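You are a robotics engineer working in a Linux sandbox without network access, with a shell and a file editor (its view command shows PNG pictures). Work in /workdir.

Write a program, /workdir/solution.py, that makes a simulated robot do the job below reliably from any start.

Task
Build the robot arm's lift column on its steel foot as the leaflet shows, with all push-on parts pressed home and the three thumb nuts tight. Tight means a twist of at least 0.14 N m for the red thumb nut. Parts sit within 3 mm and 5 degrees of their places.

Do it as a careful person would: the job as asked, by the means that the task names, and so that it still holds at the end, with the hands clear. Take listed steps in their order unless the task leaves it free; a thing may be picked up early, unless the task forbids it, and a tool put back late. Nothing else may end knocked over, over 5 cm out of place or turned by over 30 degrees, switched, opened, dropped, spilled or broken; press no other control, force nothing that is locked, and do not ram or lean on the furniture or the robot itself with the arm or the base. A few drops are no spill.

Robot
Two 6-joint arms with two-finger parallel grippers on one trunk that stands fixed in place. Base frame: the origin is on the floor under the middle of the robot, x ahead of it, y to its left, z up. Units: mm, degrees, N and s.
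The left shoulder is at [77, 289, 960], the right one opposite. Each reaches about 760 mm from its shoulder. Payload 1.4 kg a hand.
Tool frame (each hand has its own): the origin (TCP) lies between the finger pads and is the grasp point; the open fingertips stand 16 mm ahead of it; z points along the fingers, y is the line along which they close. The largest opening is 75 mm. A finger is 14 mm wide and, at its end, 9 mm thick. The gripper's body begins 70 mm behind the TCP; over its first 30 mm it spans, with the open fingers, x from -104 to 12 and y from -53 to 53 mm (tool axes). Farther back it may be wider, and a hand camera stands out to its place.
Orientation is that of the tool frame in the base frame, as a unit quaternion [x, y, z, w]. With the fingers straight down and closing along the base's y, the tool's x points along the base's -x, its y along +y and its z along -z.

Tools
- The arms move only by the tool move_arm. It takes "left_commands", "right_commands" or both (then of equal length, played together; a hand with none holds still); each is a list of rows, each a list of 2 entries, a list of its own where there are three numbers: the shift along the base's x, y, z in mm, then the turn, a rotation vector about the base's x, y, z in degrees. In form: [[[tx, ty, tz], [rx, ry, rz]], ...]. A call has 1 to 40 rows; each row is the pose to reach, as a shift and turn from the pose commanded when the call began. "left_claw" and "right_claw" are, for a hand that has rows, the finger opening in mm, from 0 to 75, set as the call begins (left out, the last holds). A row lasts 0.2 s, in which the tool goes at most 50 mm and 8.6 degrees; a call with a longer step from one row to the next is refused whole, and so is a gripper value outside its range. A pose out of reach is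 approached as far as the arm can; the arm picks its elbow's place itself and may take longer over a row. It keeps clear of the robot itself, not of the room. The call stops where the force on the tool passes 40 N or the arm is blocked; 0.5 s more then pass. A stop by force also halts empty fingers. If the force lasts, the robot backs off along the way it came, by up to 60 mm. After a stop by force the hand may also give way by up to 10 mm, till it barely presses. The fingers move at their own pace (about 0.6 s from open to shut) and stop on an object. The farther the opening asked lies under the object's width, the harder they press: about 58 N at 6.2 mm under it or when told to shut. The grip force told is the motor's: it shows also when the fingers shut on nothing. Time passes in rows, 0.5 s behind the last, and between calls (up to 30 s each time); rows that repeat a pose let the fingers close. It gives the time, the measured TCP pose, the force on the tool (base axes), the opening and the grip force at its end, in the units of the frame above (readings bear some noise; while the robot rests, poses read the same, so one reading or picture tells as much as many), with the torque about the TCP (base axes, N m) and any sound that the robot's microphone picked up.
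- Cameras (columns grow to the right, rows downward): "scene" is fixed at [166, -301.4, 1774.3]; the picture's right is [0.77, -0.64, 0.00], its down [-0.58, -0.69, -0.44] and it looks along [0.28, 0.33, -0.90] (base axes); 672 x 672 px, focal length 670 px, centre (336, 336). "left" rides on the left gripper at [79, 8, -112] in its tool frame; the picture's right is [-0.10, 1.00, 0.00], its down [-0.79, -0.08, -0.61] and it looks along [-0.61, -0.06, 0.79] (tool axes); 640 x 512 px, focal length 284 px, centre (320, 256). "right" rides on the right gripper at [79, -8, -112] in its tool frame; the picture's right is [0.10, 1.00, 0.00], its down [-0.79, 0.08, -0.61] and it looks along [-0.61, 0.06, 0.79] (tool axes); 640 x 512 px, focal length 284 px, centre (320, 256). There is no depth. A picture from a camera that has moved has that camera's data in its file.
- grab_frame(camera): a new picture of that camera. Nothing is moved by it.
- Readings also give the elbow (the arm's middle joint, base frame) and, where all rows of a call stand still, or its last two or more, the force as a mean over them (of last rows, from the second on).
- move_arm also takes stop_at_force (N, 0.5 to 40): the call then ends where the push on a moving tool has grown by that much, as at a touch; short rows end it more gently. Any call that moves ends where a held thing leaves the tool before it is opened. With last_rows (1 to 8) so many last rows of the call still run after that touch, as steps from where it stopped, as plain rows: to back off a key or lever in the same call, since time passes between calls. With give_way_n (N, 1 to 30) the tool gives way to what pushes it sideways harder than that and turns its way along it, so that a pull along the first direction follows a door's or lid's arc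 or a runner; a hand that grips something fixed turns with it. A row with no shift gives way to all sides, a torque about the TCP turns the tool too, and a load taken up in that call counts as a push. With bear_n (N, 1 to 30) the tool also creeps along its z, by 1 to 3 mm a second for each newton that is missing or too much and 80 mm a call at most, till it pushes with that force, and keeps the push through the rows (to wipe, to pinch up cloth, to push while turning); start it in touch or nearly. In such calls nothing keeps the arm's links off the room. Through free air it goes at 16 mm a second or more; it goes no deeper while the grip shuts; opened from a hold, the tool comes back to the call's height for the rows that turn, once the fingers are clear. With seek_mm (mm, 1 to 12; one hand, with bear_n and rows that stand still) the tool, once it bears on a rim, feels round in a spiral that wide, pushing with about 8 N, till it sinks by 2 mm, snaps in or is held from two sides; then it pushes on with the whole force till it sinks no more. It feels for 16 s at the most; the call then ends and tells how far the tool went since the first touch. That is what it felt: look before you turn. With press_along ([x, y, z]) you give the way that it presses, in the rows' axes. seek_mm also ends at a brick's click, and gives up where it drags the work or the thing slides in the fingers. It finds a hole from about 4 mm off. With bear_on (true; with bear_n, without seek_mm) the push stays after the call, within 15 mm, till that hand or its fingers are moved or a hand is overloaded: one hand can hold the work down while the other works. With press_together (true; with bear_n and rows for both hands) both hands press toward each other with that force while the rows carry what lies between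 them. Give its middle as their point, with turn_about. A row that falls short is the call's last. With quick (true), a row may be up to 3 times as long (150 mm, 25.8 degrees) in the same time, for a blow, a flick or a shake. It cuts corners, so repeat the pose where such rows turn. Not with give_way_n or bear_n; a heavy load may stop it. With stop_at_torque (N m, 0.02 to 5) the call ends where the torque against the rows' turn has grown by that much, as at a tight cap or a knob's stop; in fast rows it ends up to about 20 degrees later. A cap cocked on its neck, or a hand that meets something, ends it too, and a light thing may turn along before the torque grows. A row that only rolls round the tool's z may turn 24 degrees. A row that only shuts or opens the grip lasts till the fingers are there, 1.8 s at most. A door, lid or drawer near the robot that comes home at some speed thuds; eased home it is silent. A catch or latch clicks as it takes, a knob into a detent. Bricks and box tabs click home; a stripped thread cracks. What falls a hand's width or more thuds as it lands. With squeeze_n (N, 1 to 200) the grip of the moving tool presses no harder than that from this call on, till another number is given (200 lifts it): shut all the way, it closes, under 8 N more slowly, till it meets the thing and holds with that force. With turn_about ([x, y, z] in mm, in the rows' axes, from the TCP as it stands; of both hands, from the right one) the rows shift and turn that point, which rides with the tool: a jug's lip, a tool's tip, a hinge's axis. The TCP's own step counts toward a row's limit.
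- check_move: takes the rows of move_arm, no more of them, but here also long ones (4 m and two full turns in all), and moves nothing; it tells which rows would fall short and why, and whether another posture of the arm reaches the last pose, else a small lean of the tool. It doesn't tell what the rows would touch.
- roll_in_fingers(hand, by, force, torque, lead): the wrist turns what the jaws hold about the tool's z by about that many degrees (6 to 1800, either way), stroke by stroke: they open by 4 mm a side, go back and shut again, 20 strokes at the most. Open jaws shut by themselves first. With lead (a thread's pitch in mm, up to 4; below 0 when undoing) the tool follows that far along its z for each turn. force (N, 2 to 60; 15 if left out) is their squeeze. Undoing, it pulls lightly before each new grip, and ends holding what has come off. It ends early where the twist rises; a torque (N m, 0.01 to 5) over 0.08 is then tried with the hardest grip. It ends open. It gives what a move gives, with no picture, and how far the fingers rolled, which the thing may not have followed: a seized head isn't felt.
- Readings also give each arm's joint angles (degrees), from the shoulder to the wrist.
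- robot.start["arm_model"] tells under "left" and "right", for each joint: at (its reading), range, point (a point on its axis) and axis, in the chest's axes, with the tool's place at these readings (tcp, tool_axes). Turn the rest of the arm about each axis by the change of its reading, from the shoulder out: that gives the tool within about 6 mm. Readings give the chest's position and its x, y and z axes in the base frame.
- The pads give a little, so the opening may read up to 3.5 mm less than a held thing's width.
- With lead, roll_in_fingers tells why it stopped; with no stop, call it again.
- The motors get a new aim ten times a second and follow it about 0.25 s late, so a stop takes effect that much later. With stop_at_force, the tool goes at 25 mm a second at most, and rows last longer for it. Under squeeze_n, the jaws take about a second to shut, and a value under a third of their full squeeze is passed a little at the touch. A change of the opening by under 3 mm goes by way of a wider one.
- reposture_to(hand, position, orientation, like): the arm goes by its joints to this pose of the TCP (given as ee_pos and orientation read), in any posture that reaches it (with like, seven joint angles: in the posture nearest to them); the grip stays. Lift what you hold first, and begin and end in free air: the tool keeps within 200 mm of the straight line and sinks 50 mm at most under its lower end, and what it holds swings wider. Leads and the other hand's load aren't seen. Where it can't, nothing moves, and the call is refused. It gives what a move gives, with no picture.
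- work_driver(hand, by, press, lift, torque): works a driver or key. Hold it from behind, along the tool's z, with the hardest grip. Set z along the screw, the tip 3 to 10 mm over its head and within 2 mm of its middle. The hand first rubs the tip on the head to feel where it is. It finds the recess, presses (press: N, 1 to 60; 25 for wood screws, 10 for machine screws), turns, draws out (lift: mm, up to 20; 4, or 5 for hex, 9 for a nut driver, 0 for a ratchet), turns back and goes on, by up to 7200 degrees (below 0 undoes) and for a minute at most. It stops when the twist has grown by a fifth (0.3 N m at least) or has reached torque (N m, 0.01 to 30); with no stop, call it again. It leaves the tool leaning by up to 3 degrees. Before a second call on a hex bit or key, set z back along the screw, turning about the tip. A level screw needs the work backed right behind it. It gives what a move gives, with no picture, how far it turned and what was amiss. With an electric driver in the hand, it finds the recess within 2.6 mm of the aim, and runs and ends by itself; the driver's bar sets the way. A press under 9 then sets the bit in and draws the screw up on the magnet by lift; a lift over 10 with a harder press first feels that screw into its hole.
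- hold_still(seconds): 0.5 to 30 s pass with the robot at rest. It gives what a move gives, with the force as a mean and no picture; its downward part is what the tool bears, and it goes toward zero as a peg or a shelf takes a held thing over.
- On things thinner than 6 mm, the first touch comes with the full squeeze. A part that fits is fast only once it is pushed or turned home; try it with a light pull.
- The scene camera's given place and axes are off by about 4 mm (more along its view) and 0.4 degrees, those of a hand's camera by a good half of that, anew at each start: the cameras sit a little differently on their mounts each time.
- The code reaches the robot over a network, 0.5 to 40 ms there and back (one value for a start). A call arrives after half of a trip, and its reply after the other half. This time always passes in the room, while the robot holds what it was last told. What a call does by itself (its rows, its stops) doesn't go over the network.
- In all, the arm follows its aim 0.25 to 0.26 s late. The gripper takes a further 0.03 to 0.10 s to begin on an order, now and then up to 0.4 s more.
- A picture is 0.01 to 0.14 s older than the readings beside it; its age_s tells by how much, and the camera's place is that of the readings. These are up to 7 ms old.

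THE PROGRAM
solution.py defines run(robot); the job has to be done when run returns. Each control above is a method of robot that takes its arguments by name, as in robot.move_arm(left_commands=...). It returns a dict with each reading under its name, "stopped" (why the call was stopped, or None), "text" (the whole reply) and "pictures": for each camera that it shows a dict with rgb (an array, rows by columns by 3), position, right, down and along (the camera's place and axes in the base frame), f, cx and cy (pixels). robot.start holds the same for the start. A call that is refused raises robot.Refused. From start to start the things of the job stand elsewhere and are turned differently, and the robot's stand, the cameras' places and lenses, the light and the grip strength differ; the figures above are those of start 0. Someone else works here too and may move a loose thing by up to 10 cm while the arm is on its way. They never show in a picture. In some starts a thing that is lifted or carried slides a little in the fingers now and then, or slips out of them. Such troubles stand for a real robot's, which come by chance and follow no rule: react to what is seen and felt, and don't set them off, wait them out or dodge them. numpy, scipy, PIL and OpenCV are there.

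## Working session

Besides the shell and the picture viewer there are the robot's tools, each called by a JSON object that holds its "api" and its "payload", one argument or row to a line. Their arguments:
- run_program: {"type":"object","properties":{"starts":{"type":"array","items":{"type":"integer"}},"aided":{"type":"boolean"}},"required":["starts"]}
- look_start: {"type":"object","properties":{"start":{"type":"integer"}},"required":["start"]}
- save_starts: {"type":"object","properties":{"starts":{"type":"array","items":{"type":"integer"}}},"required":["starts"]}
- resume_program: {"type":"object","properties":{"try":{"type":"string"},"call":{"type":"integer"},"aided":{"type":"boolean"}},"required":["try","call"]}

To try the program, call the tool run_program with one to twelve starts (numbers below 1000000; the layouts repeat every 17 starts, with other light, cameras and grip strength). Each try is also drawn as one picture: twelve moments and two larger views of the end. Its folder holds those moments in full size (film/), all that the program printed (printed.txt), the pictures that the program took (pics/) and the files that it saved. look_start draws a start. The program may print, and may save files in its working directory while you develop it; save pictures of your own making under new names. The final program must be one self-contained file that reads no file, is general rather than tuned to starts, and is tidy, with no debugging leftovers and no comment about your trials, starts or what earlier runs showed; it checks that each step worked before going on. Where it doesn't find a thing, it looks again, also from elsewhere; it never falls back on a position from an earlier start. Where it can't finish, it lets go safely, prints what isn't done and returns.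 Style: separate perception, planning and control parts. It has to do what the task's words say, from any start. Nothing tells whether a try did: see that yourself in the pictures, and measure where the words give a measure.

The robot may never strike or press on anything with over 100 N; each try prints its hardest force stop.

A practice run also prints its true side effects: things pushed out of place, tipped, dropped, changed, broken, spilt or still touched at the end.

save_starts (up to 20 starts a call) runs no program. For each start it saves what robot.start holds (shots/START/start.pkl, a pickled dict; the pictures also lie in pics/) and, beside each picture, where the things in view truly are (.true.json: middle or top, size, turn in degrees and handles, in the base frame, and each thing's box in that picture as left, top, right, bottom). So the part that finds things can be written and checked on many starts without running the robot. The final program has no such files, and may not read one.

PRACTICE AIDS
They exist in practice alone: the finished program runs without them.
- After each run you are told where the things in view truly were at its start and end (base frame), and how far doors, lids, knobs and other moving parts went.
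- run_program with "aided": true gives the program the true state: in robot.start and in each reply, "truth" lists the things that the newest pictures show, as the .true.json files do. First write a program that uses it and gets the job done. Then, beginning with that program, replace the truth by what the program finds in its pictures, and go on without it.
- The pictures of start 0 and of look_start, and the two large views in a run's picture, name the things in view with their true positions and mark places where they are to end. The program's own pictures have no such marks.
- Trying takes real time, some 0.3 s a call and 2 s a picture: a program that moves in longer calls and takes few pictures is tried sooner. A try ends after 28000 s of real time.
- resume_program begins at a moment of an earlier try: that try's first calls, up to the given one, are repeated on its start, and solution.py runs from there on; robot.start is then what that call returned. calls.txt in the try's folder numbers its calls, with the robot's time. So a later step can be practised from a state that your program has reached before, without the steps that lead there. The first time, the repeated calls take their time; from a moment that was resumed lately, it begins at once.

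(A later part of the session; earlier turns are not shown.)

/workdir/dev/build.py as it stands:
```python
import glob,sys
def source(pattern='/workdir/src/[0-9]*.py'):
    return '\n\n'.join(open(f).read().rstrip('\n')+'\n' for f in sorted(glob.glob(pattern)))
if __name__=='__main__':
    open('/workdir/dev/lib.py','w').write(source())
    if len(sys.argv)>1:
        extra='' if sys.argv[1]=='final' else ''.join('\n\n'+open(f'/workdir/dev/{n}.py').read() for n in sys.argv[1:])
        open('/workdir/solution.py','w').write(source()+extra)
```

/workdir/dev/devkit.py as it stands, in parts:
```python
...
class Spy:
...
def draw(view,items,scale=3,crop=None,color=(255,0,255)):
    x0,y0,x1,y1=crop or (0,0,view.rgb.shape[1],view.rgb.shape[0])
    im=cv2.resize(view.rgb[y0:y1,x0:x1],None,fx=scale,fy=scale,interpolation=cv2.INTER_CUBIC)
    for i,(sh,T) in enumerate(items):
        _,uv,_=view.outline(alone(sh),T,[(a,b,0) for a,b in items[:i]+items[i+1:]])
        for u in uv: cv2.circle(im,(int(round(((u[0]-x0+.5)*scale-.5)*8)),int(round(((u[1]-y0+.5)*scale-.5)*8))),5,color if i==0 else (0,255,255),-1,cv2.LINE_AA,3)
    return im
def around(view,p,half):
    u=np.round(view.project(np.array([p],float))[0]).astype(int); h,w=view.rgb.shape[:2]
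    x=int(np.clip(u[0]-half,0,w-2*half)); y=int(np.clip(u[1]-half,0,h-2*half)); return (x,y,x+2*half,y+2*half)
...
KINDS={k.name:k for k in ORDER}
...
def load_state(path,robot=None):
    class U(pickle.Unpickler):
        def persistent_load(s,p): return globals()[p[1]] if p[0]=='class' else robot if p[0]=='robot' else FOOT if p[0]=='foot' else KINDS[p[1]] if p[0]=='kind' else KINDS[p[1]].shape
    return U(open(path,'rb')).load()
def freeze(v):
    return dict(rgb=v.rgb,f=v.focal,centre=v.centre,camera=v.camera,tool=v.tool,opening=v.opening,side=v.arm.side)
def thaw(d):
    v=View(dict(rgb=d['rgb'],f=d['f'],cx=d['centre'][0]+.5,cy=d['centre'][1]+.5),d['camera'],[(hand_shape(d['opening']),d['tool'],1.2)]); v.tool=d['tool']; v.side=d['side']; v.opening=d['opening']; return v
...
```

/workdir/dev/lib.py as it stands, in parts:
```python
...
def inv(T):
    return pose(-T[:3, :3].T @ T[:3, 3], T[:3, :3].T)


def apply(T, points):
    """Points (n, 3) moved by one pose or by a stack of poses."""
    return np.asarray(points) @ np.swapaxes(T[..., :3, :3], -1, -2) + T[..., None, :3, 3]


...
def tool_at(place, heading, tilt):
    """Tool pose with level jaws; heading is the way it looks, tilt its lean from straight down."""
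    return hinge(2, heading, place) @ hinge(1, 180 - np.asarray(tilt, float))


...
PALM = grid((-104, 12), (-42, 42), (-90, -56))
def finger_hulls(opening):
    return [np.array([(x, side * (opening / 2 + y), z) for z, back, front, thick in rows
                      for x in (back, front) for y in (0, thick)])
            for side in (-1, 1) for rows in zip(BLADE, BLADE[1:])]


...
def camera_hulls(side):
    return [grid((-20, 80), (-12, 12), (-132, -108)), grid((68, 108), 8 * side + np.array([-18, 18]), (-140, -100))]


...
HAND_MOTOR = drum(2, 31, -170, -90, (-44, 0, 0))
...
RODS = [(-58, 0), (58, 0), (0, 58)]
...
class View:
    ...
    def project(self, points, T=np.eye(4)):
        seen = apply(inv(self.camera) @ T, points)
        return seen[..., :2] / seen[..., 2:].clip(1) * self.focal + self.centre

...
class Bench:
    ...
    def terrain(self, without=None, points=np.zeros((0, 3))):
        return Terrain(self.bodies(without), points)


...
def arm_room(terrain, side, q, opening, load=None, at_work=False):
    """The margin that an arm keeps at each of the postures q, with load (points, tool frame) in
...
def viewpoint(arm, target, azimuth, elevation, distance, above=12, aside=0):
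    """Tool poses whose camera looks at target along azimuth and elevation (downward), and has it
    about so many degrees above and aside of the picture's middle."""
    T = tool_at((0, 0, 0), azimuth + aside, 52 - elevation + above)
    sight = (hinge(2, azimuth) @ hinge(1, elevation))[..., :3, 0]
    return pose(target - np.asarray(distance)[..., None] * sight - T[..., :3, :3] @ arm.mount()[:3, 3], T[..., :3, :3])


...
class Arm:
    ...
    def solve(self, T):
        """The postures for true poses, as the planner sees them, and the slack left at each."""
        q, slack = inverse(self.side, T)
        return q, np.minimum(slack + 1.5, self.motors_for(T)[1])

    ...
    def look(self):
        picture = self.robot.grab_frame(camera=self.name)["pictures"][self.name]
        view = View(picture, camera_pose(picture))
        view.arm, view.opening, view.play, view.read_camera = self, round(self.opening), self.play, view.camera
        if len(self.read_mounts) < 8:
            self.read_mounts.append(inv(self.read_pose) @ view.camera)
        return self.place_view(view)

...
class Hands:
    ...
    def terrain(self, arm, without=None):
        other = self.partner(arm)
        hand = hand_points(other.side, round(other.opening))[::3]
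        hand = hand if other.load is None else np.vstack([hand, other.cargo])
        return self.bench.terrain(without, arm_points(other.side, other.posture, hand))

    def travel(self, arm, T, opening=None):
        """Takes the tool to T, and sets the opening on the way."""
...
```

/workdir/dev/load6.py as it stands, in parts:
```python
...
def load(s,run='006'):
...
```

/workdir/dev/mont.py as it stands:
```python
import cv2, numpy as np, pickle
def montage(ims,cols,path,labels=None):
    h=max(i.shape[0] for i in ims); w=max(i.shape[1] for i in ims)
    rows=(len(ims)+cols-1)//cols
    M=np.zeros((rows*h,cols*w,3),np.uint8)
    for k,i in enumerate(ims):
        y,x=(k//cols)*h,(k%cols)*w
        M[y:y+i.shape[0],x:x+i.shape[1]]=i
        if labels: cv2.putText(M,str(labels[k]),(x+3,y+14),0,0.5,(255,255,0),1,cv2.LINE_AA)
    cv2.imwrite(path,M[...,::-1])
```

{"api": "run_program", "payload": {
  "starts": [10,5],
  "aided": true
}}

```text
start 10: the program ran to its end; ended at 284 s after 209 calls; force stops 0; side effects: none; picture: runs/008_start10/film.png
truly, at the start (base frame, mm): column foot middle [348.0, 10.0, 838.0], turned -90.0 degrees; stepper motor middle [481.0, 181.0, 772.0], turned -96.0 degrees; orange carriage middle [300.0, 227.0, 751.0], turned -79.0 degrees; blue micro servo middle [468.0, 68.0, 758.0], turned 80.0 degrees; white top plate middle [570.0, 306.0, 749.0], turned 4.0 degrees; red-sealed ball bearing middle [516.0, -95.0, 746.0], turned 104.0 degrees; black bump stop middle [422.0, 180.0, 750.0], turned -178.0 degrees; flanged rod bearing middle [429.0, -126.0, 760.0], turned 47.0 degrees; black bump stop middle [364.0, -120.0, 750.0], turned 176.0 degrees; flanged rod bearing middle [408.0, -196.0,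 760.0], turned 87.0 degrees; black bump stop middle [518.0, -296.0, 750.0], turned 144.0 degrees; flanged rod bearing middle [280.0, -229.0, 760.0], turned -116.0 degrees; blue shaft coupler middle [310.0, -154.0, 754.0], turned 158.0 degrees; threaded spindle middle [493.0, -45.0, 815.0], turned -90.0 degrees; limit switch module middle [474.0, -203.0, 755.0], turned -8.0 degrees; yellow pinion middle [239.0, -73.0, 749.0], turned 36.0 degrees
truly, at the end (base frame, mm): column foot middle [348.0, 10.0, 838.0], turned -90.0 degrees; stepper motor middle [484.0, 123.0, 772.0], turned -100.0 degrees; orange carriage middle [300.0, 227.0, 751.0], turned -79.0 degrees; blue micro servo middle [468.0, 68.0, 758.0], turned 80.0 degrees; white top plate middle [570.0, 306.0, 749.0], turned 4.0 degrees; red-sealed ball bearing middle [516.0, -95.0, 746.0], turned 104.0 degrees; black bump stop middle [422.0, 180.0, 750.0], turned -178.0 degrees; flanged rod bearing middle [429.0, -126.0, 760.0], turned 47.0 degrees; black bump stop middle [364.0, -120.0, 750.0], turned 176.0 degrees; flanged rod bearing middle [408.0, -196.0, 760.0], turned 87.0 degrees; black bump stop middle [518.0, -296.0, 750.0], turned 144.0 degrees; flanged rod bearing middle [280.0, -229.0, 760.0], turned -116.0 degrees; blue shaft coupler middle [343.0, 10.0, 762.0], turned -149.0 degrees; threaded spindle middle [344.0, 10.0, 834.0], turned -78.0 degrees; limit switch module middle [291.0, 10.0, 811.0], turned -91.0 degrees; yellow pinion middle [239.0, -73.0, 749.0], turned 36.0 degrees

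start 5: the program ran to its end; ended at 258 s after 175 calls; force stops 7, the hardest at 50 N; side effects: none; picture: runs/008_start5/film.png
truly, at the start (base frame, mm): column foot middle [378.0, -66.0, 838.0], turned 94.0 degrees; stepper motor middle [418.0, -280.0, 772.0], turned 159.0 degrees; orange carriage middle [347.0, 179.0, 751.0], turned 110.0 degrees; blue micro servo middle [488.0, -244.0, 758.0], turned -156.0 degrees; white top plate middle [519.0, 185.0, 749.0], turned -90.0 degrees; red-sealed ball bearing middle [468.0, -194.0, 746.0], turned -81.0 degrees; black bump stop middle [357.0, -355.0, 750.0], turned -6.0 degrees; flanged rod bearing middle [367.0, 52.0, 760.0], turned 176.0 degrees; black bump stop middle [547.0, -197.0, 750.0], turned 130.0 degrees; flanged rod bearing middle [550.0, -343.0, 760.0], turned -107.0 degrees; black bump stop middle [283.0, -368.0, 750.0], turned 167.0 degrees; flanged rod bearing middle [466.0, -343.0, 760.0], turned 85.0 degrees; blue shaft coupler middle [298.0, -240.0, 754.0], turned 13.0 degrees; threaded spindle middle [543.0, -95.0, 815.0], turned -90.0 degrees; limit switch module middle [357.0, -282.0, 755.0], turned 83.0 degrees; yellow pinion middle [519.0, -292.0, 749.0], turned 58.0 degrees
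truly, at the end (base frame, mm): column foot middle [377.0, -65.0, 838.0], turned 94.0 degrees; stepper motor middle [385.0, -59.0, 784.0], turned 94.0 degrees; orange carriage middle [347.0, 179.0, 751.0], turned 110.0 degrees; blue micro servo middle [488.0, -244.0, 758.0], turned -156.0 degrees; white top plate middle [519.0, 185.0, 749.0], turned -90.0 degrees; red-sealed ball bearing middle [468.0, -194.0, 746.0], turned -81.0 degrees; black bump stop middle [357.0, -355.0, 750.0], turned -6.0 degrees; flanged rod bearing middle [367.0, 52.0, 760.0], turned 176.0 degrees; black bump stop middle [547.0, -197.0, 750.0], turned 130.0 degrees; flanged rod bearing middle [550.0, -343.0, 760.0], turned -107.0 degrees; black bump stop middle [283.0, -368.0, 750.0], turned 167.0 degrees; flanged rod bearing middle [466.0, -343.0, 760.0], turned 85.0 degrees; blue shaft coupler middle [324.0, -4.0, 759.0], turned 25.0 degrees; threaded spindle middle [409.0, -77.0, 793.0], turned -30.0 degrees; limit switch module middle [543.0, -49.0, 748.0], turned -16.0 degrees; purple hand wheel middle [418.0, -213.0, 752.0], turned 30.0 degrees
```

```bash
cd /workdir; tail -n +15 runs/008_start10/log.txt | cut -c1-200 | sed 's/  */ /g'
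```

```text
== 0 stepper motor (0, 0, 8) call 23 t 51.2
 plan left merit 29 tilt 45 grip 4.6 drop 0 heading 0
 pick fit 0.06 400 [-0.52 -0.11 0.8 -0.04 0.07 1.57]
 down call 27 t64 pos [478.11 181.25 799.69] lag [ 0.39 -0.75 0.73] F [-1.7 0.4 1. ] T [ 0.01 -0.03 -0.03] w 22.5 []
 shut call 28 t66 pos [478.11 181.15 799.89] lag [ 0.39 -0.85 0.93] F [-1.1 0.7 0. ] T [-0.01 0.03 -0.03] w 0.0 []
 lifted call 29 t67 pos [477.69 181.75 831.23] lag [-0.41 0.59 -0.64] F [-0.1 0.7 -3.4] T [-0.01 -0.03 -0.01] w 0.0 []
 anchor left 0.51 533 [-0.77 -1.61 -0.8 ]
 anchor right 0.68 790 [ 1.31 -1.34 0.55]
 held 0.13 290 [-0.48 1.24 1.04 -0.27 0.39 -1.7 ] both 0.15 562 [-0.3 0.12 0.73 -1.42 0.3 -2.59]
 off [-0.51 -2.75 25.27 -1.66 0.44 -2.6 ]
 aligned call 36 t80 pos [336.5 9.88 821.34] lag [-0.62 -0.04 1.31] F [-0.4 1.4 0.3] T [-0.03 0.02 0.01] w 0.0 []
 anchor left 0.46 509 [-0.01 0.12 -0.87]
 anchor right 0.67 741 [ 1.33 -1.41 0.51]
 held 0.16 264 [-0.96 3.34 -0.54 -1.57 0.32 -0.61] both 0.19 472 [ 0.17 0.56 0.33 -1.56 -0.08 -2.18]
 off [-1.05 1.54 14.86 -1.06 0. -1.98]
 aligned call 41 t84 pos [334.74 7.99 820.62] lag [ 0.35 -0.87 1.25] F [-0.4 1.9 1.2] T [0.01 0. 0. ] w 0.0 []
 z12 at 12.8 call 42 t84 pos [334.03 9.29 819.12] lag [0.09 0.79 0.8 ] F [ 1.1 -1.2 -1.4] T [ 0. -0.01 0.01] w 0.0 []
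 z10 at 11.1 call 43 t85 pos [334.23 8.6 817.4 ] lag [0.3 0.09 1.1 ] F [-0.1 -0.2 0.5] T [ 0.04 -0.01 0.01] w 0.0 []
 z8 at 8.3 call 44 t86 pos [334.44 8.8 814.59] lag [0.51 0.3 0.29] F [-0.4 1.1 0.1] T [-0.01 0.02 0. ] w 0.0 []
 z6 at 6.9 call 45 t87 pos [335.04 9.41 813.18] lag [1.11 0.9 0.88] F [-0.6 -0.3 1.5] T [ 0.02 0.04 -0.02] w 0.0 []
 z4 at 4.5 call 46 t87 pos [334.45 10.01 810.78] lag [0.52 1.5 0.47] F [-1.1 2.1 1.3] T [ 0.04 -0.03 0.05] w 0.0 []
 z2 at 2.2 call 47 t88 pos [334.46 9.21 808.47] lag [0.52 0.71 0.16] F [-1.2 2. 0.6] T [-0.01 0. 0.02] w 0.0 []
 z0 at 0.6 call 48 t89 pos [334.55 9.02 806.95] lag [0.63 0.51 0.66] F [-1.8 3.2 0.9] T [ 0.01 -0.04 -0.01] w 0.0 []
 z-2 at -0.9 call 49 t90 pos [335.15 9.22 805.45] lag [1.24 0.71 1.15] F [ 2. -2.6 -1.1] T [ 0.06 -0.04 0.04] w 0.0 []
 z-4 at -2.9 call 50 t90 pos [334.77 9.32 803.44] lag [0.84 0.82 1.14] F [-0.4 0.5 2.1] T [ 0.01 -0.02 -0.02] w 0.0 []
 z-6 at -4.7 call 51 t91 pos [334.77 8.93 801.63] lag [0.85 0.42 1.33] F [-1.2 1.5 0. ] T [-0.01 0.02 -0.02] w 0.0 []
 z-8 at -6.6 call 52 t92 pos [334.87 8.73 799.72] lag [0.95 0.23 1.42] F [ 0.6 -0.4 0.9] T [0.02 0.02 0. ] w 0.0 []
 z-10 at -8.6 call 53 t93 pos [335.18 8.94 797.72] lag [1.26 0.43 1.41] F [-0.7 0.7 0.2] T [ 0.01 0.03 -0.01] w 0.0 []
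 z-12 at -10.6 call 54 t93 pos [334.69 9.94 795.71] lag [0.76 1.43 1.4 ] F [-0.6 1.4 2.1] T [-0.01 -0.01 0. ] w 0.0 []
 z-14 at -13.6 call 55 t94 pos [335.2 9.75 792.7 ] lag [1.27 1.24 0.4 ] F [-1.5 2.2 1.2] T [ 0.04 -0.02 0.01] w 0.0 []
 z-16 at -16.1 call 56 t95 pos [335.4 9.35 790.18] lag [ 1.48 0.84 -0.11] F [-0.4 0. 0.9] T [ 0.01 -0.01 0.03] w 0.0 []
 z-18 at -17.4 call 57 t96 pos [335.31 9.05 788.88] lag [1.38 0.55 0.58] F [-0.6 0. 0.9] T [ 0.04 -0.03 0.01] w 0.0 []
 z-20 at -19.3 call 58 t96 pos [334.6 8.96 786.96] lag [0.69 0.45 0.67] F [-1.7 0.7 1.9] T [0.01 0.02 0.01] w 0.0 []
 z-22 at -21.1 call 59 t97 pos [334.72 8.76 785.16] lag [0.79 0.26 0.86] F [-1.1 1.6 0.5] T [ 0.04 -0.03 -0.01] w 0.0 []
 z-24 at -22.2 call 60 t98 pos [334.91 7.97 784.14] lag [ 1. -0.54 1.85] F [ 0. -0.1 0.4] T [0.03 0.05 0. ] w 0.0 []
 z-25 at -23.0 call 61 t98 pos [336.3 7.52 783.34] lag [ 2.38 -0.98 2.05] F [-1.4 2.6 1.5] T [-0.01 -0.02 0. ] w 0.0 []
 anchor left 0.49 455 [ 0.52 -0.18 -0.47]
 anchor right 0.65 714 [ 1.51 -1.12 0.34]
 held 0.76 26 [-0.33 -0.44 -2.05 -0.3 0.1 0.22] both 0.37 123 [-0.41 -2.08 -1.76 -1.94 -0.02 -0.45]
 off [ 0.7 1.08 -24.31 -1.35 -0.16 -0.34] truth []
 eased call 64 t100 pos [335.82 8.06 783.85] lag [ 1.89 -0.44 0.02] F [ 0.3 -1.4 -0.9] T [-0.02 -0.01 0. ] w 0.0 []
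 open call 65 t101 pos [335.33 7.85 784.16] lag [ 1.39 -0.64 0.32] F [-0.7 2. -0.5] T [-0.01 -0.02 -0.01] w 14.1 []
 up call 66 t102 pos [335.67 7.8 805.75] lag [ 0.34 -0.06 -1.4 ] F [ 1.2 -0.6 -1.1] T [ 0.01 -0.03 -0.01] w 14.1 []
 truth []
== 1 limit switch (0, -52, 53) call 70 t 107.5
 plan right merit 31 tilt 8 grip 19.4 drop 0 heading 0
 pick fit 0.83 159 [-0.16 0.13 -0.73 0.16 -0.11 -0.15]
 down call 77 t126 pos [ 475.13 -204.01 768.89] lag [-0.28 -0.12 1.11] F [-2. 0.1 0.3] T [-0.02 -0.01 -0.01] w 37.0 []
 shut call 78 t126 pos [ 475.22 -204. 769. ] lag [-0.18 -0.12 1.21] F [-0.3 0.2 0.4] T [-0.01 0.02 0.04] w 22.4 []
 lifted call 79 t128 pos [ 474.86 -203.85 799.24] lag [-0.42 0.17 -1.75] F [-0.6 1.3 -2.2] T [ 0. -0.03 -0.03] w 22.4 []
 anchor right 0.6 688 [ 0.37 0.5 -0.24]
 anchor left 0.36 1042 [0.96 0.29 0.37]
 held 0.72 116 [-0.69 1.63 0.54 1.45 0.01 -0.15] both 0.78 153 [-0.67 1.09 1.09 1.35 0.02 0.03]
 off [-1.08 -0.41 21.44 0.86 0.14 0.05]
 aligned call 86 t141 pos [290.12 9. 833.9 ] lag [-0.55 -0.7 -0.97] F [ 1.6 2.4 -0.2] T [-0.02 -0.03 -0.02] w 22.4 []
 anchor right 0.6 618 [ 0.18 0.15 -0.72]
 anchor left 0.32 993 [0.95 0.2 0.21]
 held 0.74 116 [-0.13 0.75 0.07 1.79 -0.02 0.45] both 0.76 153 [-0.11 0.4 0.41 1.65 -0.03 0.6 ]
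 off [-0.6 0.14 12.44 1.76 0.32 0.46]
 aligned call 91 t145 pos [291.31 8. 832.1 ] lag [ 1.79 -0.57 0.18] F [2. 1.4 0.1] T [-0.04 0. 0.02] w 22.4 []
 z9 at 10.2 call 92 t145 pos [291.41 7.9 831.7 ] lag [ 0.59 -0.68 1.17] F [0.5 0.5 0.6] T [-0.05 0.05 0. ] w 22.4 []
 z7 at 9.1 call 93 t146 pos [291.32 8. 830.6 ] lag [ 0.51 -0.59 2.07] F [-0.1 0. 1.9] T [-0.03 0.01 -0.01] w 22.4 []
 z5 at 7.9 call 94 t147 pos [290.93 8.2 829.39] lag [ 0.13 -0.39 2.87] F [ 0.3 -0.9 3.2] T [-0.03 0. 0.01] w 22.4 []
 z3 at 6.7 call 95 t148 pos [290.64 8.39 828.19] lag [-0.15 -0.2 3.66] F [ 0.9 -0.5 5.3] T [-0.03 0.02 0.01] w 22.4 []
 z1 at 5.4 call 96 t148 pos [290.75 8.39 826.89] lag [-0.04 -0.2 4.36] F [ 0. -1.3 6.3] T [-0.06 -0.06 0. ] w 22.4 []
 z-1 at 3.5 call 97 t149 pos [290.47 8.48 824.98] lag [-0.32 -0.11 4.46] F [ 0.2 -0.6 7.1] T [-0.02 -0.03 -0.03] w 22.4 []
 z-3 at 2.0 call 98 t150 pos [290.9 8.24 823.48] lag [ 0.11 -0.35 4.95] F [-0.5 0. 10.4] T [-0.03 -0.1 0. ] w 22.4 ['snap']
 z-5 at 1.7 call 99 t150 pos [290.89 8.18 823.18] lag [ 0.11 -0.42 6.65] F [-1.1 -2.8 12.6] T [-0.02 -0.18 0. ] w 22.4 []
 z-7 at 1.5 call 100 t151 pos [290.59 8.07 822.98] lag [-0.17 -0.53 8.44] F [ 1.8 0.9 16.7] T [-0.08 -0.11 -0.08] w 22.4 []
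 z-9 at 1.2 call 101 t152 pos [290.39 7.97 822.68] lag [-0.35 -0.63 10.14] F [ 1.8 0.5 19.1] T [-0.08 -0.16 -0.02] w 22.4 []
 z-11 at 0.1 call 102 t153 pos [290.3 7.87 821.58] lag [-0.43 -0.74 11.04] F [ 0. -1.9 22.5] T [-0.09 -0.23 -0.03] w 22.4 []
 anchor right 0.59 548 [1.58 0.61 2.44]
 anchor left 0.3 940 [0.38 1.13 0.12]
 held 0.79 115 [-0.09 0.91 -0.49 1.58 0.06 0.06] both 0.62 154 [-0.05 -0.76 0.87 0.29 0.11 0.11]
 off [-0.23 -0.15 3.93 0.21 0.54 -0.03] truth [([-0.9, -53.0], [56.0, 82.0], -91.0, 1)]
 eased call 105 t155 pos [291.08 8.16 823.99] lag [ 0.27 -0.41 1.9 ] F [-3.1 -2.8 2.3] T [-0.02 -0.06 0. ] w 22.4 []
 open call 106 t156 pos [291.27 8.26 824.5 ] lag [ 0.47 -0.31 2.4 ] F [0. 0.4 0.2] T [0. 0. 0.02] w 28.8 []
 up call 107 t158 pos [291.82 8.01 842.83] lag [ 0.5 -0.26 -1.67] F [ 1.5 -0.1 -0.8] T [-0.02 0.03 0.01] w 28.8 []
 truth [([-0.9, -53.0], [56.0, 82.0], -91.0, 1)]
== 2 shaft coupler (0, 0, 56) call 110 t 163.4
 plan left merit 30 tilt 39 grip 19.0 drop 0 heading -6
 pick fit 0.61 113 [ 2.69 -1.03 -0.55 -0.01 0.13 -0. ]
 down call 117 t181 pos [ 308.89 -152.2 764.67] lag [ 0.33 -0.06 -1.94] F [-0.3 1.3 -1.2] T [0. 0.01 0.03] w 37.2 []
 shut call 118 t182 pos [ 308.1 -152.71 765.17] lag [-0.47 -0.56 -1.44] F [-0.6 2.1 -0.3] T [ 0. -0.02 0.01] w 17.3 []
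 lifted call 119 t184 pos [ 307.55 -153.22 794.55] lag [-0.54 -0.55 -2.59] F [-0.2 -0.6 -0.9] T [-0.01 -0.02 0.03] w 17.3 []
 anchor left 0.35 993 [-0.55 -0.86 -0.07]
 anchor right 0.55 1197 [ 0.16 -0.16 0.07]
 held 0.72 70 [ 1.19 -0.51 0.78 -0.16 -0.74 0. ] both 0.62 114 [-1.66 -0.17 2.07 -0.06 -2.14 0. ]
 off [ 1.3 -4.45 24.84 1.1 -1.81 83.68]
 aligned call 126 t197 pos [341.39 10.55 836. ] lag [ 0.4 -0.02 0.34] F [ 1.8 -2.3 0.4] T [ 0.01 0.09 -0.01] w 17.3 []
 anchor left 0.36 977 [-0.19 -0.39 -0.52]
 anchor right 0.55 1135 [ 0.28 -0.29 -0.06]
 held 0.7 70 [ 2.2 -0.32 -1.09 -0.03 1.03 -0. ] both 0.61 114 [-0.2 -0.14 0.43 -0.01 -1.3 0. ]
 off [-0.17 0.34 16.52 0.85 -0.71 83.83]
 aligned call 131 t200 pos [341.49 10.48 833.9 ] lag [-0.08 -1.11 -1.22] F [ 1. -1.6 -0.4] T [ 0.01 0.01 -0.01] w 17.3 []
 z13 at 13.4 call 132 t201 pos [341.09 10.78 832.9 ] lag [-0.32 0.37 0.37] F [-0.9 -0.4 0.6] T [0.02 0.04 0.03] w 17.3 []
 z11 at 11.3 call 133 t202 pos [341.3 10.98 830.79] lag [-0.12 0.57 0.27] F [-0.1 -0.4 1.1] T [0.08 0. 0.01] w 17.3 []
 z9 at 9.9 call 134 t203 pos [340.93 11.06 829.4 ] lag [-0.5 0.66 0.86] F [-0.3 -0.4 0.6] T [ 0.05 0.01 -0.03] w 17.3 []
 z7 at 6.8 call 135 t203 pos [340.24 10.76 826.29] lag [-1.19 0.36 -0.25] F [-2.9 3.3 0.8] T [0.07 0.03 0.02] w 17.3 []
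 z5 at 5.8 call 136 t204 pos [340.82 10.09 825.37] lag [-0.6 -0.32 0.85] F [-0.7 -0.4 0.2] T [0. 0.03 0. ] w 17.3 []
 z3 at 4.4 call 137 t205 pos [340.62 10. 823.97] lag [-0.79 -0.41 1.44] F [0.1 0.2 0.6] T [0.03 0.02 0. ] w 17.3 []
 z1 at 1.6 call 138 t206 pos [340.34 10.3 821.16] lag [-1.08 -0.11 0.63] F [-0.1 -1.3 -0.3] T [0.03 0.03 0.03] w 17.3 []
 z-1 at -0.1 call 139 t206 pos [341.23 9.7 819.45] lag [-0.18 -0.7 0.93] F [-1.1 0.3 1.4] T [0.01 0. 0.02] w 17.3 []
 z-3 at -2.5 call 140 t207 pos [340.95 10.31 817.05] lag [-0.47 -0.1 0.52] F [-0.8 1. 0.7] T [0.05 0.02 0.05] w 17.3 []
 z-5 at -4.6 call 141 t208 pos [341.25 9.71 814.93] lag [-0.16 -0.7 0.41] F [ 0.9 -1.7 0.5] T [0.06 0.06 0. ] w 17.3 []
 z-7 at -6.7 call 142 t209 pos [341.26 9.91 812.83] lag [-0.16 -0.49 0.3 ] F [-0.3 1.2 0.1] T [ 0.04 -0.01 -0.02] w 17.3 []
 z-9 at -9.6 call 143 t209 pos [341.27 10.32 809.92] lag [-0.15 -0.09 -0.6 ] F [-0.4 -0.7 0. ] T [ 0.04 -0.01 -0.01] w 17.3 []
 z-11 at -12.3 call 144 t210 pos [340.68 10.13 807.21] lag [-0.75 -0.29 -1.31] F [-1.8 1.3 1.7] T [ 0.03 0.03 -0.02] w 17.3 []
 z-13 at -13.3 call 145 t211 pos [340.98 10.53 806.21] lag [-0.44 0.12 -0.32] F [-0.2 -1.4 0.4] T [ 0.04 -0.02 0.02] w 17.3 []
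 z-15 at -14.9 call 146 t212 pos [340.79 10.33 804.6 ] lag [-0.63 -0.08 0.07] F [-0.8 0.2 0.7] T [0.01 0.02 0.03] w 17.3 []
 z-17 at -16.5 call 147 t212 pos [340.69 10.14 802.99] lag [-0.73 -0.27 0.47] F [-0.8 0.5 1.1] T [0. 0.01 0. ] w 17.3 []
 z-19 at -18.7 call 148 t213 pos [341.2 10.74 800.79] lag [-0.22 0.33 0.26] F [-0.4 -0.6 0.6] T [0.04 0.04 0.03] w 17.3 []
 z-21 at -20.4 call 149 t214 pos [341.3 10.94 799.08] lag [-0.12 0.54 0.55] F [-1.6 0.6 0.9] T [0.01 0.02 0. ] w 17.3 []
 z-23 at -22.3 call 150 t214 pos [341.32 10.63 797.28] lag [-0.09 0.22 0.74] F [ 0.1 -0.1 0.3] T [ 0.01 -0.02 0.01] w 17.3 []
 z-25 at -24.7 call 151 t215 pos [341.04 10.53 794.87] lag [-0.39 0.12 0.34] F [0.7 0.6 0.7] T [ 0.02 0. -0.02] w 17.3 []
 anchor left 0.34 877 [ 0. 0.45 -0.46]
 anchor right 0.61 914 [ 0.14 -0.84 -0.1 ]
 held 0.51 17 [-0.62 -0.24 -0.45 0.03 1.31 -0. ] both 0.65 29 [-0.41 -0.24 -0.63 0.04 1.75 -0. ]
 off [ -0.53 -0.5 -25.13 -0.98 1.32 83.96] truth [([-0.7, -1.0], [30.0, 57.0], -150.0, 3)]
 eased call 154 t217 pos [341.53 10.33 795.06] lag [ 0.11 -0.08 -0.3 ] F [-0.8 1.9 0.2] T [0.02 0.02 0.03] w 17.3 []
 open call 155 t218 pos [342.12 9.63 795.46] lag [ 0.71 -0.78 0.1 ] F [-1.4 1.9 0.3] T [ 0.01 0.01 -0.02] w 28.5 []
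 up call 156 t219 pos [342.55 9.19 818.94] lag [ 0.44 -0.47 -0.51] F [-0.2 0. -0.9] T [-0.03 -0.01 0.01] w 28.5 []
 truth [([-0.7, -1.0], [8.0, 33.0], -150.0, 0)]
== 3 spindle (0, 0, 69) call 160 t 225.2
 plan right merit 33 tilt 16 grip 8 drop 0 heading 42
 pick fit 0.75 162 [ 2.59 0.27 -1.14 -0.08 0.03 0. ]
 down call 167 t242 pos [493.81 -44.85 856. ] lag [-0.67 -0.07 -0.35] F [-1.4 -0.4 -0.6] T [0. 0.01 0.01] w 26.4 []
 shut call 168 t243 pos [493.81 -44.95 855.9 ] lag [-0.67 -0.17 -0.45] F [-0.8 0.3 -1. ] T [ 0.01 0.02 -0.02] w 7.0 []
 lifted call 169 t244 pos [492.7 -45.39 885.7 ] lag [-1.16 -0.44 -2.19] F [ 2.3 1.6 -1.5] T [ 0.03 -0.02 0. ] w 7.0 []
 anchor right 0.56 1504 [-0.08 -0.22 -0.62]
 anchor left 0.42 1294 [ 0.48 0.72 -0.73]
 held 0.73 149 [-0.72 1.04 -0.05 0.31 0.28 0. ] both 0.56 304 [-1.36 0.95 1.28 0.35 -0.41 0. ]
 off [ 0.32 -3.32 23.31 0.37 0.57 131.9 ]
 aligned call 176 t257 pos [343.61 9.89 937.63] lag [-0.8 0.52 -0.3 ] F [-1.7 0. 0.5] T [-0.01 0.01 0.01] w 7.0 []
 anchor right 0.57 1515 [ 1.31 -1.24 -0.38]
 anchor left 0.42 1281 [ 0.44 0.66 -0.87]
 held 0.71 149 [ 0.38 0.06 -0.54 -0. 0.2 -0. ] both 0.56 307 [-0.06 -0.02 0.84 0.04 -0.6 0. ]
 off [ 0.11 1.78 17.22 0.86 -0.55 131.81]
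 aligned call 181 t260 pos [342.67 10.52 934.89] lag [-0.46 -1.51 -1.41] F [-1.6 -2.8 -1.2] T [-0.01 0.02 -0.03] w 7.0 []
 z13 at 12.8 call 182 t261 pos [342.19 9.62 933.19] lag [-0.97 -1.25 -0.24] F [ 1.3 2.1 -0.2] T [-0.01 0.02 0.01] w 7.0 []
 z11 at 10.8 call 183 t262 pos [342.71 9.51 931.2 ] lag [-0.46 -1.36 -0.24] F [ 1.1 0.8 -0.4] T [-0.04 0.02 0. ] w 7.0 []
 z9 at 9.0 call 184 t262 pos [343.12 9.3 929.4 ] lag [-0.04 -1.56 -0.04] F [0.5 0.6 0.2] T [-0.04 0.02 0. ] w 7.0 []
 z7 at 7.7 call 185 t263 pos [342.73 9.9 928.09] lag [-0.42 -0.97 0.66] F [ 0.5 -0.5 0. ] T [ 0. 0. -0.02] w 7.0 []
 z5 at 5.6 call 186 t264 pos [341.65 9.9 925.99] lag [-1.5 -0.97 0.56] F [ 1.1 -0.1 0.2] T [-0.05 0.03 -0.01] w 7.0 []
 z3 at 3.5 call 187 t265 pos [342.37 10.38 923.88] lag [-0.78 -0.49 0.46] F [ 0.3 -0.4 0.5] T [-0.03 0.02 0.01] w 7.0 []
 z1 at 1.0 call 188 t265 pos [342.49 10.97 921.47] lag [-0.67 0.1 0.06] F [ 0.5 -0.3 0.3] T [-0.02 0.03 0.01] w 7.0 []
 z-1 at -1.3 call 189 t266 pos [342.42 9.97 919.08] lag [-0.75 -0.9 -0.34] F [0.8 0.5 1.1] T [-0.05 0.01 0. ] w 7.0 []
 z-3 at -2.2 call 190 t267 pos [343.23 9.68 918.18] lag [ 0.07 -1.2 0.75] F [-0.3 -0.2 0.5] T [ 0. 0.01 -0.02] w 7.0 []
 z-5 at -3.7 call 191 t268 pos [342.54 10.47 916.77] lag [-0.61 -0.4 1.35] F [-0.9 -0.7 -0.2] T [0. 0.03 0.05] w 7.0 []
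 z-7 at -7.0 call 192 t268 pos [342.37 9.97 913.47] lag [-0.8 -0.91 0.05] F [ 2.3 1.8 -0.3] T [-0.02 -0.02 0.01] w 7.0 []
 z-9 at -8.0 call 193 t269 pos [343.07 10.36 912.47] lag [-0.08 -0.51 1.05] F [-1.2 -1.3 -0.5] T [0.02 0. 0. ] w 7.0 []
 z-11 at -10.2 call 194 t270 pos [343.39 10.86 910.27] lag [ 0.24 -0.02 0.85] F [ 0.1 -0.3 0.5] T [-0.02 0.04 0.01] w 7.0 []
 z-13 at -12.6 call 195 t270 pos [342.12 10.45 907.86] lag [-1.04 -0.43 0.45] F [ 0.8 0.4 -0.6] T [-0.02 0.04 0.01] w 7.0 []
 z-15 at -15.1 call 196 t271 pos [342.84 10.44 905.36] lag [-0.33 -0.43 -0.06] F [-2.4 -2.2 -0.4] T [-0.06 0.03 -0.04] w 7.0 []
 z-17 at -17.4 call 197 t272 pos [342.66 10.44 903.06] lag [-0.51 -0.44 -0.36] F [ 1.1 0.5 -0.1] T [0. 0. 0.02] w 7.0 []
 z-19 at -19.5 call 198 t273 pos [341.89 9.93 900.95] lag [-1.29 -0.94 -0.46] F [ 1.2 1.4 -0.2] T [0.01 0.05 0.04] w 7.0 []
 z-21 at -20.5 call 199 t274 pos [341.89 9.93 899.96] lag [-1.27 -0.95 0.54] F [1.4 0. 0.2] T [-0.03 0.03 0.05] w 7.0 []
 z-23 at -22.2 call 200 t274 pos [342. 9.92 898.26] lag [-1.15 -0.96 0.84] F [ 1.3 -0.4 0.1] T [-0.02 0.02 -0.02] w 7.0 []
 z-25 at -25.1 call 201 t275 pos [342.33 10.11 895.36] lag [-0.84 -0.76 -0.06] F [-0.3 -0.9 0.2] T [ 0.02 0.02 -0.01] w 7.0 []
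 anchor right 0.55 1353 [ 0.63 -0.2 -0.52]
 anchor left 0.42 1239 [ 0.3 0.44 -0.74]
 held 0.79 73 [-0.11 -0.2 -0.25 -0.14 0.29 -0. ] both 0.56 149 [ 0.11 -0.13 -1.16 -0.17 0.79 -0. ]
 off [ -0.09 -1.75 -26.11 -1.2 0.49 131.6 ] truth [([-1.7, -3.0], [44.0, 183.0], -78.0, 1)]
 eased call 204 t277 pos [343.33 10.01 895.16] lag [ 0.16 -0.86 -0.7 ] F [-1.2 -2.1 -1.7] T [ 0.01 -0.03 0. ] w 7.0 []
 open call 205 t278 pos [343.43 9.91 895.16] lag [ 0.26 -0.96 -0.7 ] F [-0.9 -1.2 0.2] T [-0.04 -0.03 0. ] w 16.9 []
 up call 206 t279 pos [343.24 8.88 918.09] lag [-0.23 -1.04 -1.08] F [-0.5 0.4 -1.5] T [ 0.02 -0.04 -0.03] w 16.9 []
 truth [([-0.7, -0.0], [22.0, 161.0], -78.0, 0)]
== end call 209
```

```bash
cd /workdir/dev; cat > lg.py <<'E'
import sys,re
on=False; zs=[]
lo,hi=(int(sys.argv[2]),int(sys.argv[3])) if len(sys.argv)>2 else (0,99)
def flush():
    if zs: print(' Z:',' '.join(zs)); zs.clear()
for l in open(f'/workdir/runs/{sys.argv[1]}/log.txt'):
    l=re.sub(r' +',' ',l.rstrip()).replace('[ ','[').replace(' ]',']').replace(' []','')
    m=re.match(r'== (\d+)',l)
    if m: on=lo<=int(m[1])<=hi
    if not on: continue
    m=re.match(r' z(-?\d+) at (\S+) .* F \[(\S+) (\S+) (\S+)\] T .* w \S+(.*)',l)
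    if m: zs.append(f"{m[1]}>{m[2]}({float(m[3]):.0f},{float(m[4]):.0f},{float(m[5]):.0f}){m[6].strip()[:30]}"); continue
    flush()
    if re.match(r' (anchor|lifted|eased|open|up|down)',l) and not re.search(r' w \S+ \S',l): continue
    print(re.sub(r' T \[[^]]*\]| t\d+ pos \[[^]]*\]','',l)[:170])
E
python lg.py 008_start5 0 1
```

```text
== 0 stepper motor (0, 0, 8) call 17 t 37.9
 plan right merit 27 tilt 0 grip 4.6 drop 0 heading -20
 pick fit 0.53 401 [-3.74 0.48 0.5 -0.02 0.57 0.31]
 shut call 23 lag [0.68 0.15 -0.14] F [-0.4 -0.9 -0.2] w 3.9
 held 0.41 330 [-0.71 -3.27 -2.48 -3.62 0.53 0.85] both 0.32 722 [-0.43 -0.41 -2.78 -0.05 -0.03 0.52]
 off [-5.72 -1.91 34.78 -1.08 1.24 0.64]
 aligned call 31 lag [0. 0. 0.] F [0.7 4. 15.8] w 3.9 stopped in row 5 (right hand): the force on the tool passed its limit at 44 N (the readings are from after the stop)
 held 0.42 330 [0.03 0.13 0.2 0.04 -0.08 0.1] both 0.39 729 [0. 0.26 0.68 -0.09 0.07 -0.02]
 off [-3.73 -3.27 42.47 -2.12 1.66 1.14]
 aligned call 36 lag [0. 0. 0.] F [-0.2 4.2 15.1] w 3.9 stopped in row 6 (right hand): the force on the tool passed its limit at 48 N (the readings are from after the sto
 Z: 12>42.3(-1,4,16)stopped in row 6 (right hand):
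 held 0.44 330 [0.07 -0.08 -0.31 0.05 -0.2 0.06] both 0.42 722 [0.01 -0.03 0.15 -0.14 -0.12 -0.29]
 off [-3.86 -2.38 42.46 -1.79 1.58 0.74] truth [([-2.2, -2.4], [50.0, 112.0], 94.0, 2)]
 truth [([5.0, 0.1], [8.0, 80.0], 94.0, 18)]
== 1 limit switch (0, -52, 53) call 45 t 87.4
 plan right merit 26 tilt 0 grip 6.9 drop 0 heading 94
 pick fit 0.3 180 [-0.88 -2.52 -0.61 -0.02 -0.03 -1.51]
 shut call 52 lag [-2.77 -0.86 -7.59] F [-1.6 -0.4 0.2] w 5.9
 held 0.56 82 [0.53 -0.54 -0.3 0.01 -0.98 0.83] both 0.57 158 [0.53 -0.53 -1.11 0.01 0.45 0.93]
 off [-1.21 -6.51 13.52 -2.14 0.93 0.53]
 aligned call 60 lag [6.97 2.24 -8.48] F [8.6 4.2 -0.4] w 5.9
 held 0.54 83 [-0.16 0.31 0.31 0.2 -0.32 -0.28] both 0.56 161 [-0.24 0.32 -0.15 0.15 0.76 -0.18]
 off [-0.26 -1.91 10.96 -0.32 0.59 -0.68]
 aligned call 65 lag [13.13 2.54 -8.01] F [1.4 -3.9 -1.3] w 5.9
 Z: 9>4.0(3,-3,3) 7>3.0(3,-1,3) 5>1.4(7,0,5) 3>0.2(8,1,10) 1>-0.4(8,3,13) -1>-0.7(8,2,15) -3>-1.1(6,1,15) -5>-1.4(8,2,20) -7>-2.2(6,1,20) -9>-3.0(4,-1,22)
 held 0.63 66 [0.11 -0.5 -0.16 -0.13 -0.31 0.54] both 0.53 122 [0.56 -0.29 -1.67 -0.08 1.04 0.9]
 off [2.23 -3.24 -4.76 -2.35 1.16 -0.37] truth [([-0.8, -59.1], [55.0, 83.0], 91.0, 3)]
 truth [([-1.7, -58.0], [56.0, 82.0], 93.0, 0)]
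```

```bash
cd /workdir/dev; ls ../runs/008_start5 | head -40 | tr '\n' ' '; sed -n 26,34p ../runs/008_start5/calls.txt | cut -c1-250; cat > kv.py <<'E'
from lib import *
from mont import montage
import glob
exec(open('devkit.py').read())
def kept(run,n):
    d=pickle.load(open(glob.glob(f'../runs/{run}/k{n:03d}_*.pkl')[0],'rb')); return [thaw(v) for v in d['views']],[(KINDS[a].shape,T) for a,T in d['items']]
if __name__=='__main__':
    run=sys.argv[1]; half=int(sys.argv[2]); scale=float(sys.argv[3]); over=sys.argv[4]=='o'; ims=[]; lab=[]
    for n in sys.argv[5:]:
        V,items=kept(run,int(n.split(':')[0]))
        for j,v in enumerate(V):
            if ':' in n and j!=int(n.split(':')[1]): continue
            crop=around(v,apply(items[0][1],[(0,0,10)])[0],half) if half else None
            ims.append(draw(v,items if over else [],scale,crop)); lab.append(f'{n}/{j}')
    montage(ims,min(len(ims),max(1,int(1500//ims[0].shape[1]))),'../tmp/a.png',lab)
E
python kv.py 008_start5 0 1.15 n 4
```

```text
calls.txt film film.png k001_pick.pkl k002_hover.pkl k003_hover.pkl k004_down.pkl k005_done.pkl k006_pick.pkl k007_hover.pkl k008_hover.pkl k009_down.pkl k010_done.pkl k011_pick.pkl k012_hover.pkl k013_hover.pkl k014_down.pkl k015_done.pkl k016_pick.pkl k017_hover.pkl k018_hover.pkl k019_down.pkl k020_done.pkl log.txt pics printed.txt solution.py state0.pkl state1.pkl state2.pkl state3.pkl state4.pkl 26 64.4 s move_arm
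27 64.5 s grab_frame
28 64.7 s grab_frame
29 66.7 s move_arm
30 68.3 s move_arm
31 69.9 s move_arm
32 69.9 s grab_frame
33 70.2 s grab_frame
34 72.5 s move_arm
```

View /workdir/tmp/a.png

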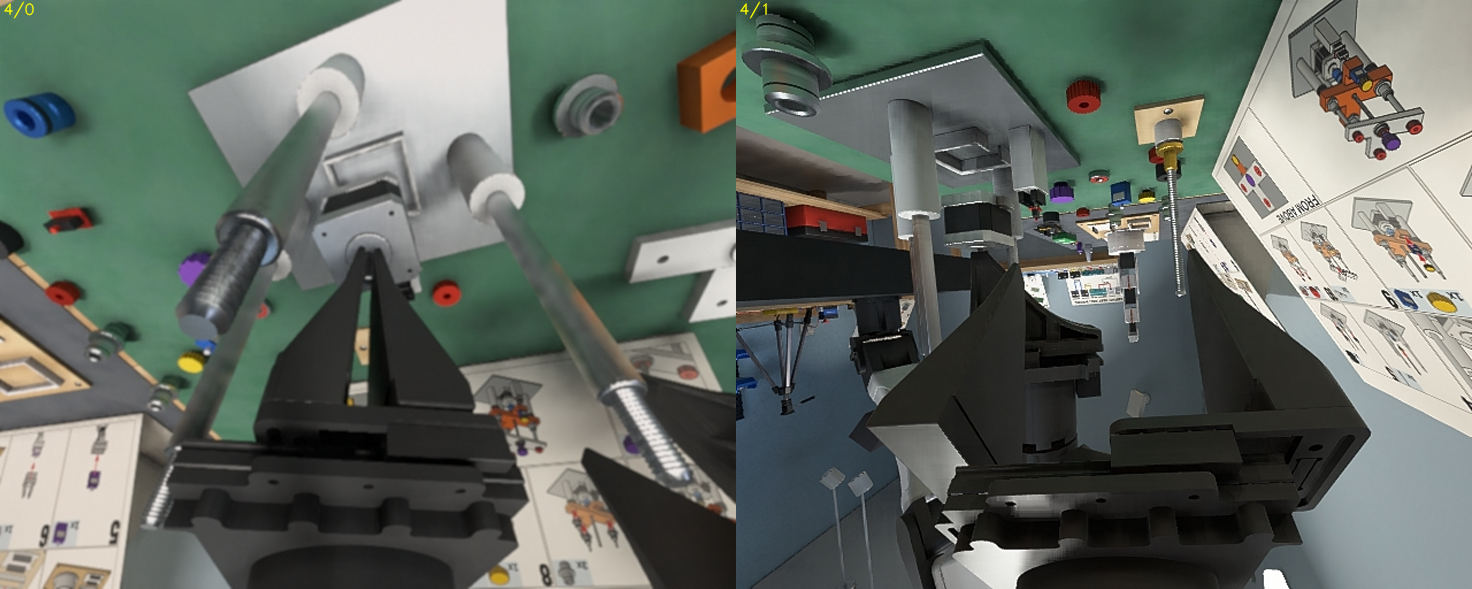

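```bash
cd /workdir/dev; cat > t0.py <<'E'
from kv import *
H,n=load_state('../runs/008_start5/state0.pkl')
for k in (2,3,4):
    V,items=kept('008_start5',k); print(apply(inv(V[0].tool)@H.bench.foot,[(x,y,192) for x,y in RODS]).tolist().__repr__()[:0],apply(inv(V[0].tool)@H.bench.foot,[(x,y,192) for x,y in RODS]).ravel())
E
python t0.py
cat > exp4.py <<'E'
def run(robot):
    sys.stdout=open('log.txt','w',buffering=1); robot=Spy(robot)
    H,robot.n=load_state('/workdir/runs/008_start10/state0.pkl',robot)
    L,R=H.arms; out=[]
    for a in H.arms: a.reply=robot.start if 'left_ee_pos' in robot.start else a.reply
    for hd,tilt,op in ((0,0,6),(-90,0,6),(60,0,6),(-90,0,75),(-140,0,6),(-90,60,6)):
        T=tool_at([300,130,985+40*(tilt>0)],hd,tilt)
        try: H.travel(L,T,op)
        except Trouble as e: print(e); continue
        c=apply(L.pose,[(-25,0,-75)])[0]; ter=H.terrain(R); n=0
        for az,el,d,ab in ((90,0,290,0),(60,-10,290,-10),(90,35,290,0),(120,5,290,0)):
            T=viewpoint(R,c,az,el,d,ab); q,sl=R.solve(T)
            if sl<3 or arm_room(ter,-1,q,75)[0]<13: print('skip',hd,az,el,sl); continue
            try: H.travel(R,T)
            except Trouble as e: print(e); continue
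            out.append((freeze(R.look()),L.pose,L.opening,L.posture,(hd,tilt,az,el)))
        out.append((freeze(L.look()),L.pose,L.opening,L.posture,(hd,tilt,0,0)))
    pickle.dump(out,open('hand.pkl','wb'))
E
python build.py devkit exp4
```

```text
 [-24.73 -50.25 -87.71  22.71  55.57 -90.33  51.89 -21.08 -90.19]
 [-25.83 -52.66 -80.33  20.6   53.59 -83.63  50.47 -22.8  -84.11]
 [-25.72 -52.66 -80.43  20.95  53.48 -83.83  50.67 -22.97 -83.79]
```

{"api": "resume_program", "payload": {
  "try": "008_start10",
  "call": 23
}}

```text
start 10: the program ran to its end; ended at 78 s after 12 calls; force stops 0; side effects: none; picture: runs/009_start10/film.png
truly, at the start (base frame, mm): column foot middle [348.0, 10.0, 838.0], turned -90.0 degrees; stepper motor middle [481.0, 181.0, 772.0], turned -96.0 degrees; orange carriage middle [300.0, 227.0, 751.0], turned -79.0 degrees; blue micro servo middle [468.0, 68.0, 758.0], turned 80.0 degrees; white top plate middle [570.0, 306.0, 749.0], turned 4.0 degrees; red-sealed ball bearing middle [516.0, -95.0, 746.0], turned 104.0 degrees; black bump stop middle [422.0, 180.0, 750.0], turned -178.0 degrees; flanged rod bearing middle [429.0, -126.0, 760.0], turned 47.0 degrees; black bump stop middle [364.0, -120.0, 750.0], turned 176.0 degrees; flanged rod bearing middle [408.0, -196.0, 760.0], turned 87.0 degrees; black bump stop middle [518.0, -296.0, 750.0], turned 144.0 degrees; flanged rod bearing middle [280.0, -229.0, 760.0], turned -116.0 degrees; blue shaft coupler middle [310.0, -154.0, 754.0], turned 158.0 degrees; threaded spindle middle [493.0, -45.0, 815.0], turned -90.0 degrees; limit switch module middle [474.0, -203.0, 755.0], turned -8.0 degrees; yellow pinion middle [239.0, -73.0, 749.0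], turned 36.0 degrees
truly, at the end (base frame, mm): column foot middle [348.0, 10.0, 838.0], turned -90.0 degrees; stepper motor middle [481.0, 181.0, 772.0], turned -96.0 degrees; orange carriage middle [300.0, 227.0, 751.0], turned -79.0 degrees; blue micro servo middle [468.0, 68.0, 758.0], turned 80.0 degrees; white top plate middle [570.0, 306.0, 749.0], turned 4.0 degrees; red-sealed ball bearing middle [516.0, -95.0, 746.0], turned 104.0 degrees; black bump stop middle [422.0, 180.0, 750.0], turned -178.0 degrees; flanged rod bearing middle [429.0, -126.0, 760.0], turned 47.0 degrees; black bump stop middle [364.0, -120.0, 750.0], turned 176.0 degrees; flanged rod bearing middle [408.0, -196.0, 760.0], turned 87.0 degrees; black bump stop middle [518.0, -296.0, 750.0], turned 144.0 degrees; flanged rod bearing middle [280.0, -229.0, 760.0], turned -116.0 degrees; blue shaft coupler middle [310.0, -154.0, 754.0], turned 158.0 degrees; threaded spindle middle [493.0, -45.0, 815.0], turned -90.0 degrees; limit switch module middle [474.0, -203.0, 755.0], turned -8.0 degrees; purple hand wheel middle [418.0, -312.0, 752.0], turned 57.0 degrees
```

```bash
cd /workdir/dev; cat ../runs/009_start10/log.txt | tr '\n' ';' | cut -c1-900; cat > t0.py <<'E'
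from kv import *
D=pickle.load(open('../runs/009_start10/hand.pkl','rb')); print([d[4] for d in D])
E
python t0.py
```

```text
skip 0 90 35 -39.34455235780365;skip 0 120 5 -27.400122157898707;no free way;no free way;no free way;no free way;skip -90 90 35 -73.4672648265647;skip -90 120 5 -27.17240965439271;
[(0, 0, 90, 0), (0, 0, 60, -10), (0, 0, 0, 0), (-90, 60, 90, 0), (-90, 60, 60, -10), (-90, 60, 0, 0)]
```

```bash
cd /workdir/dev; cat > t0.py <<'E'
from kv import *
D=pickle.load(open('../runs/009_start10/hand.pkl','rb')); ims=[]
def wire(im,v,T,hulls,crop,scale,col=(255,0,255)):
    for h in hulls:
        uv=(v.project(h,T)-crop[:2]+.5)*scale-.5
        cv2.polylines(im,[np.round(cv2.convexHull(uv.astype(np.float32))*8).astype(np.int32)],True,col,1,cv2.LINE_AA,3)
for k in (0,1,3,4):
    v=thaw(D[k][0]); T=D[k][1]; crop=around(v,apply(T,[(-15,0,-85)])[0],150); v.rgb=(255*(v.rgb/255.)**.55).astype(np.uint8)
    im=draw(v,[],2.4,crop); wire(im,v,T,finger_hulls(6)+[PALM,HAND_MOTOR]+camera_hulls(1),np.array(crop),2.4); ims.append(im)
montage(ims,2,'../tmp/a.png')
E
python t0.py
```

```text
(no output)
```

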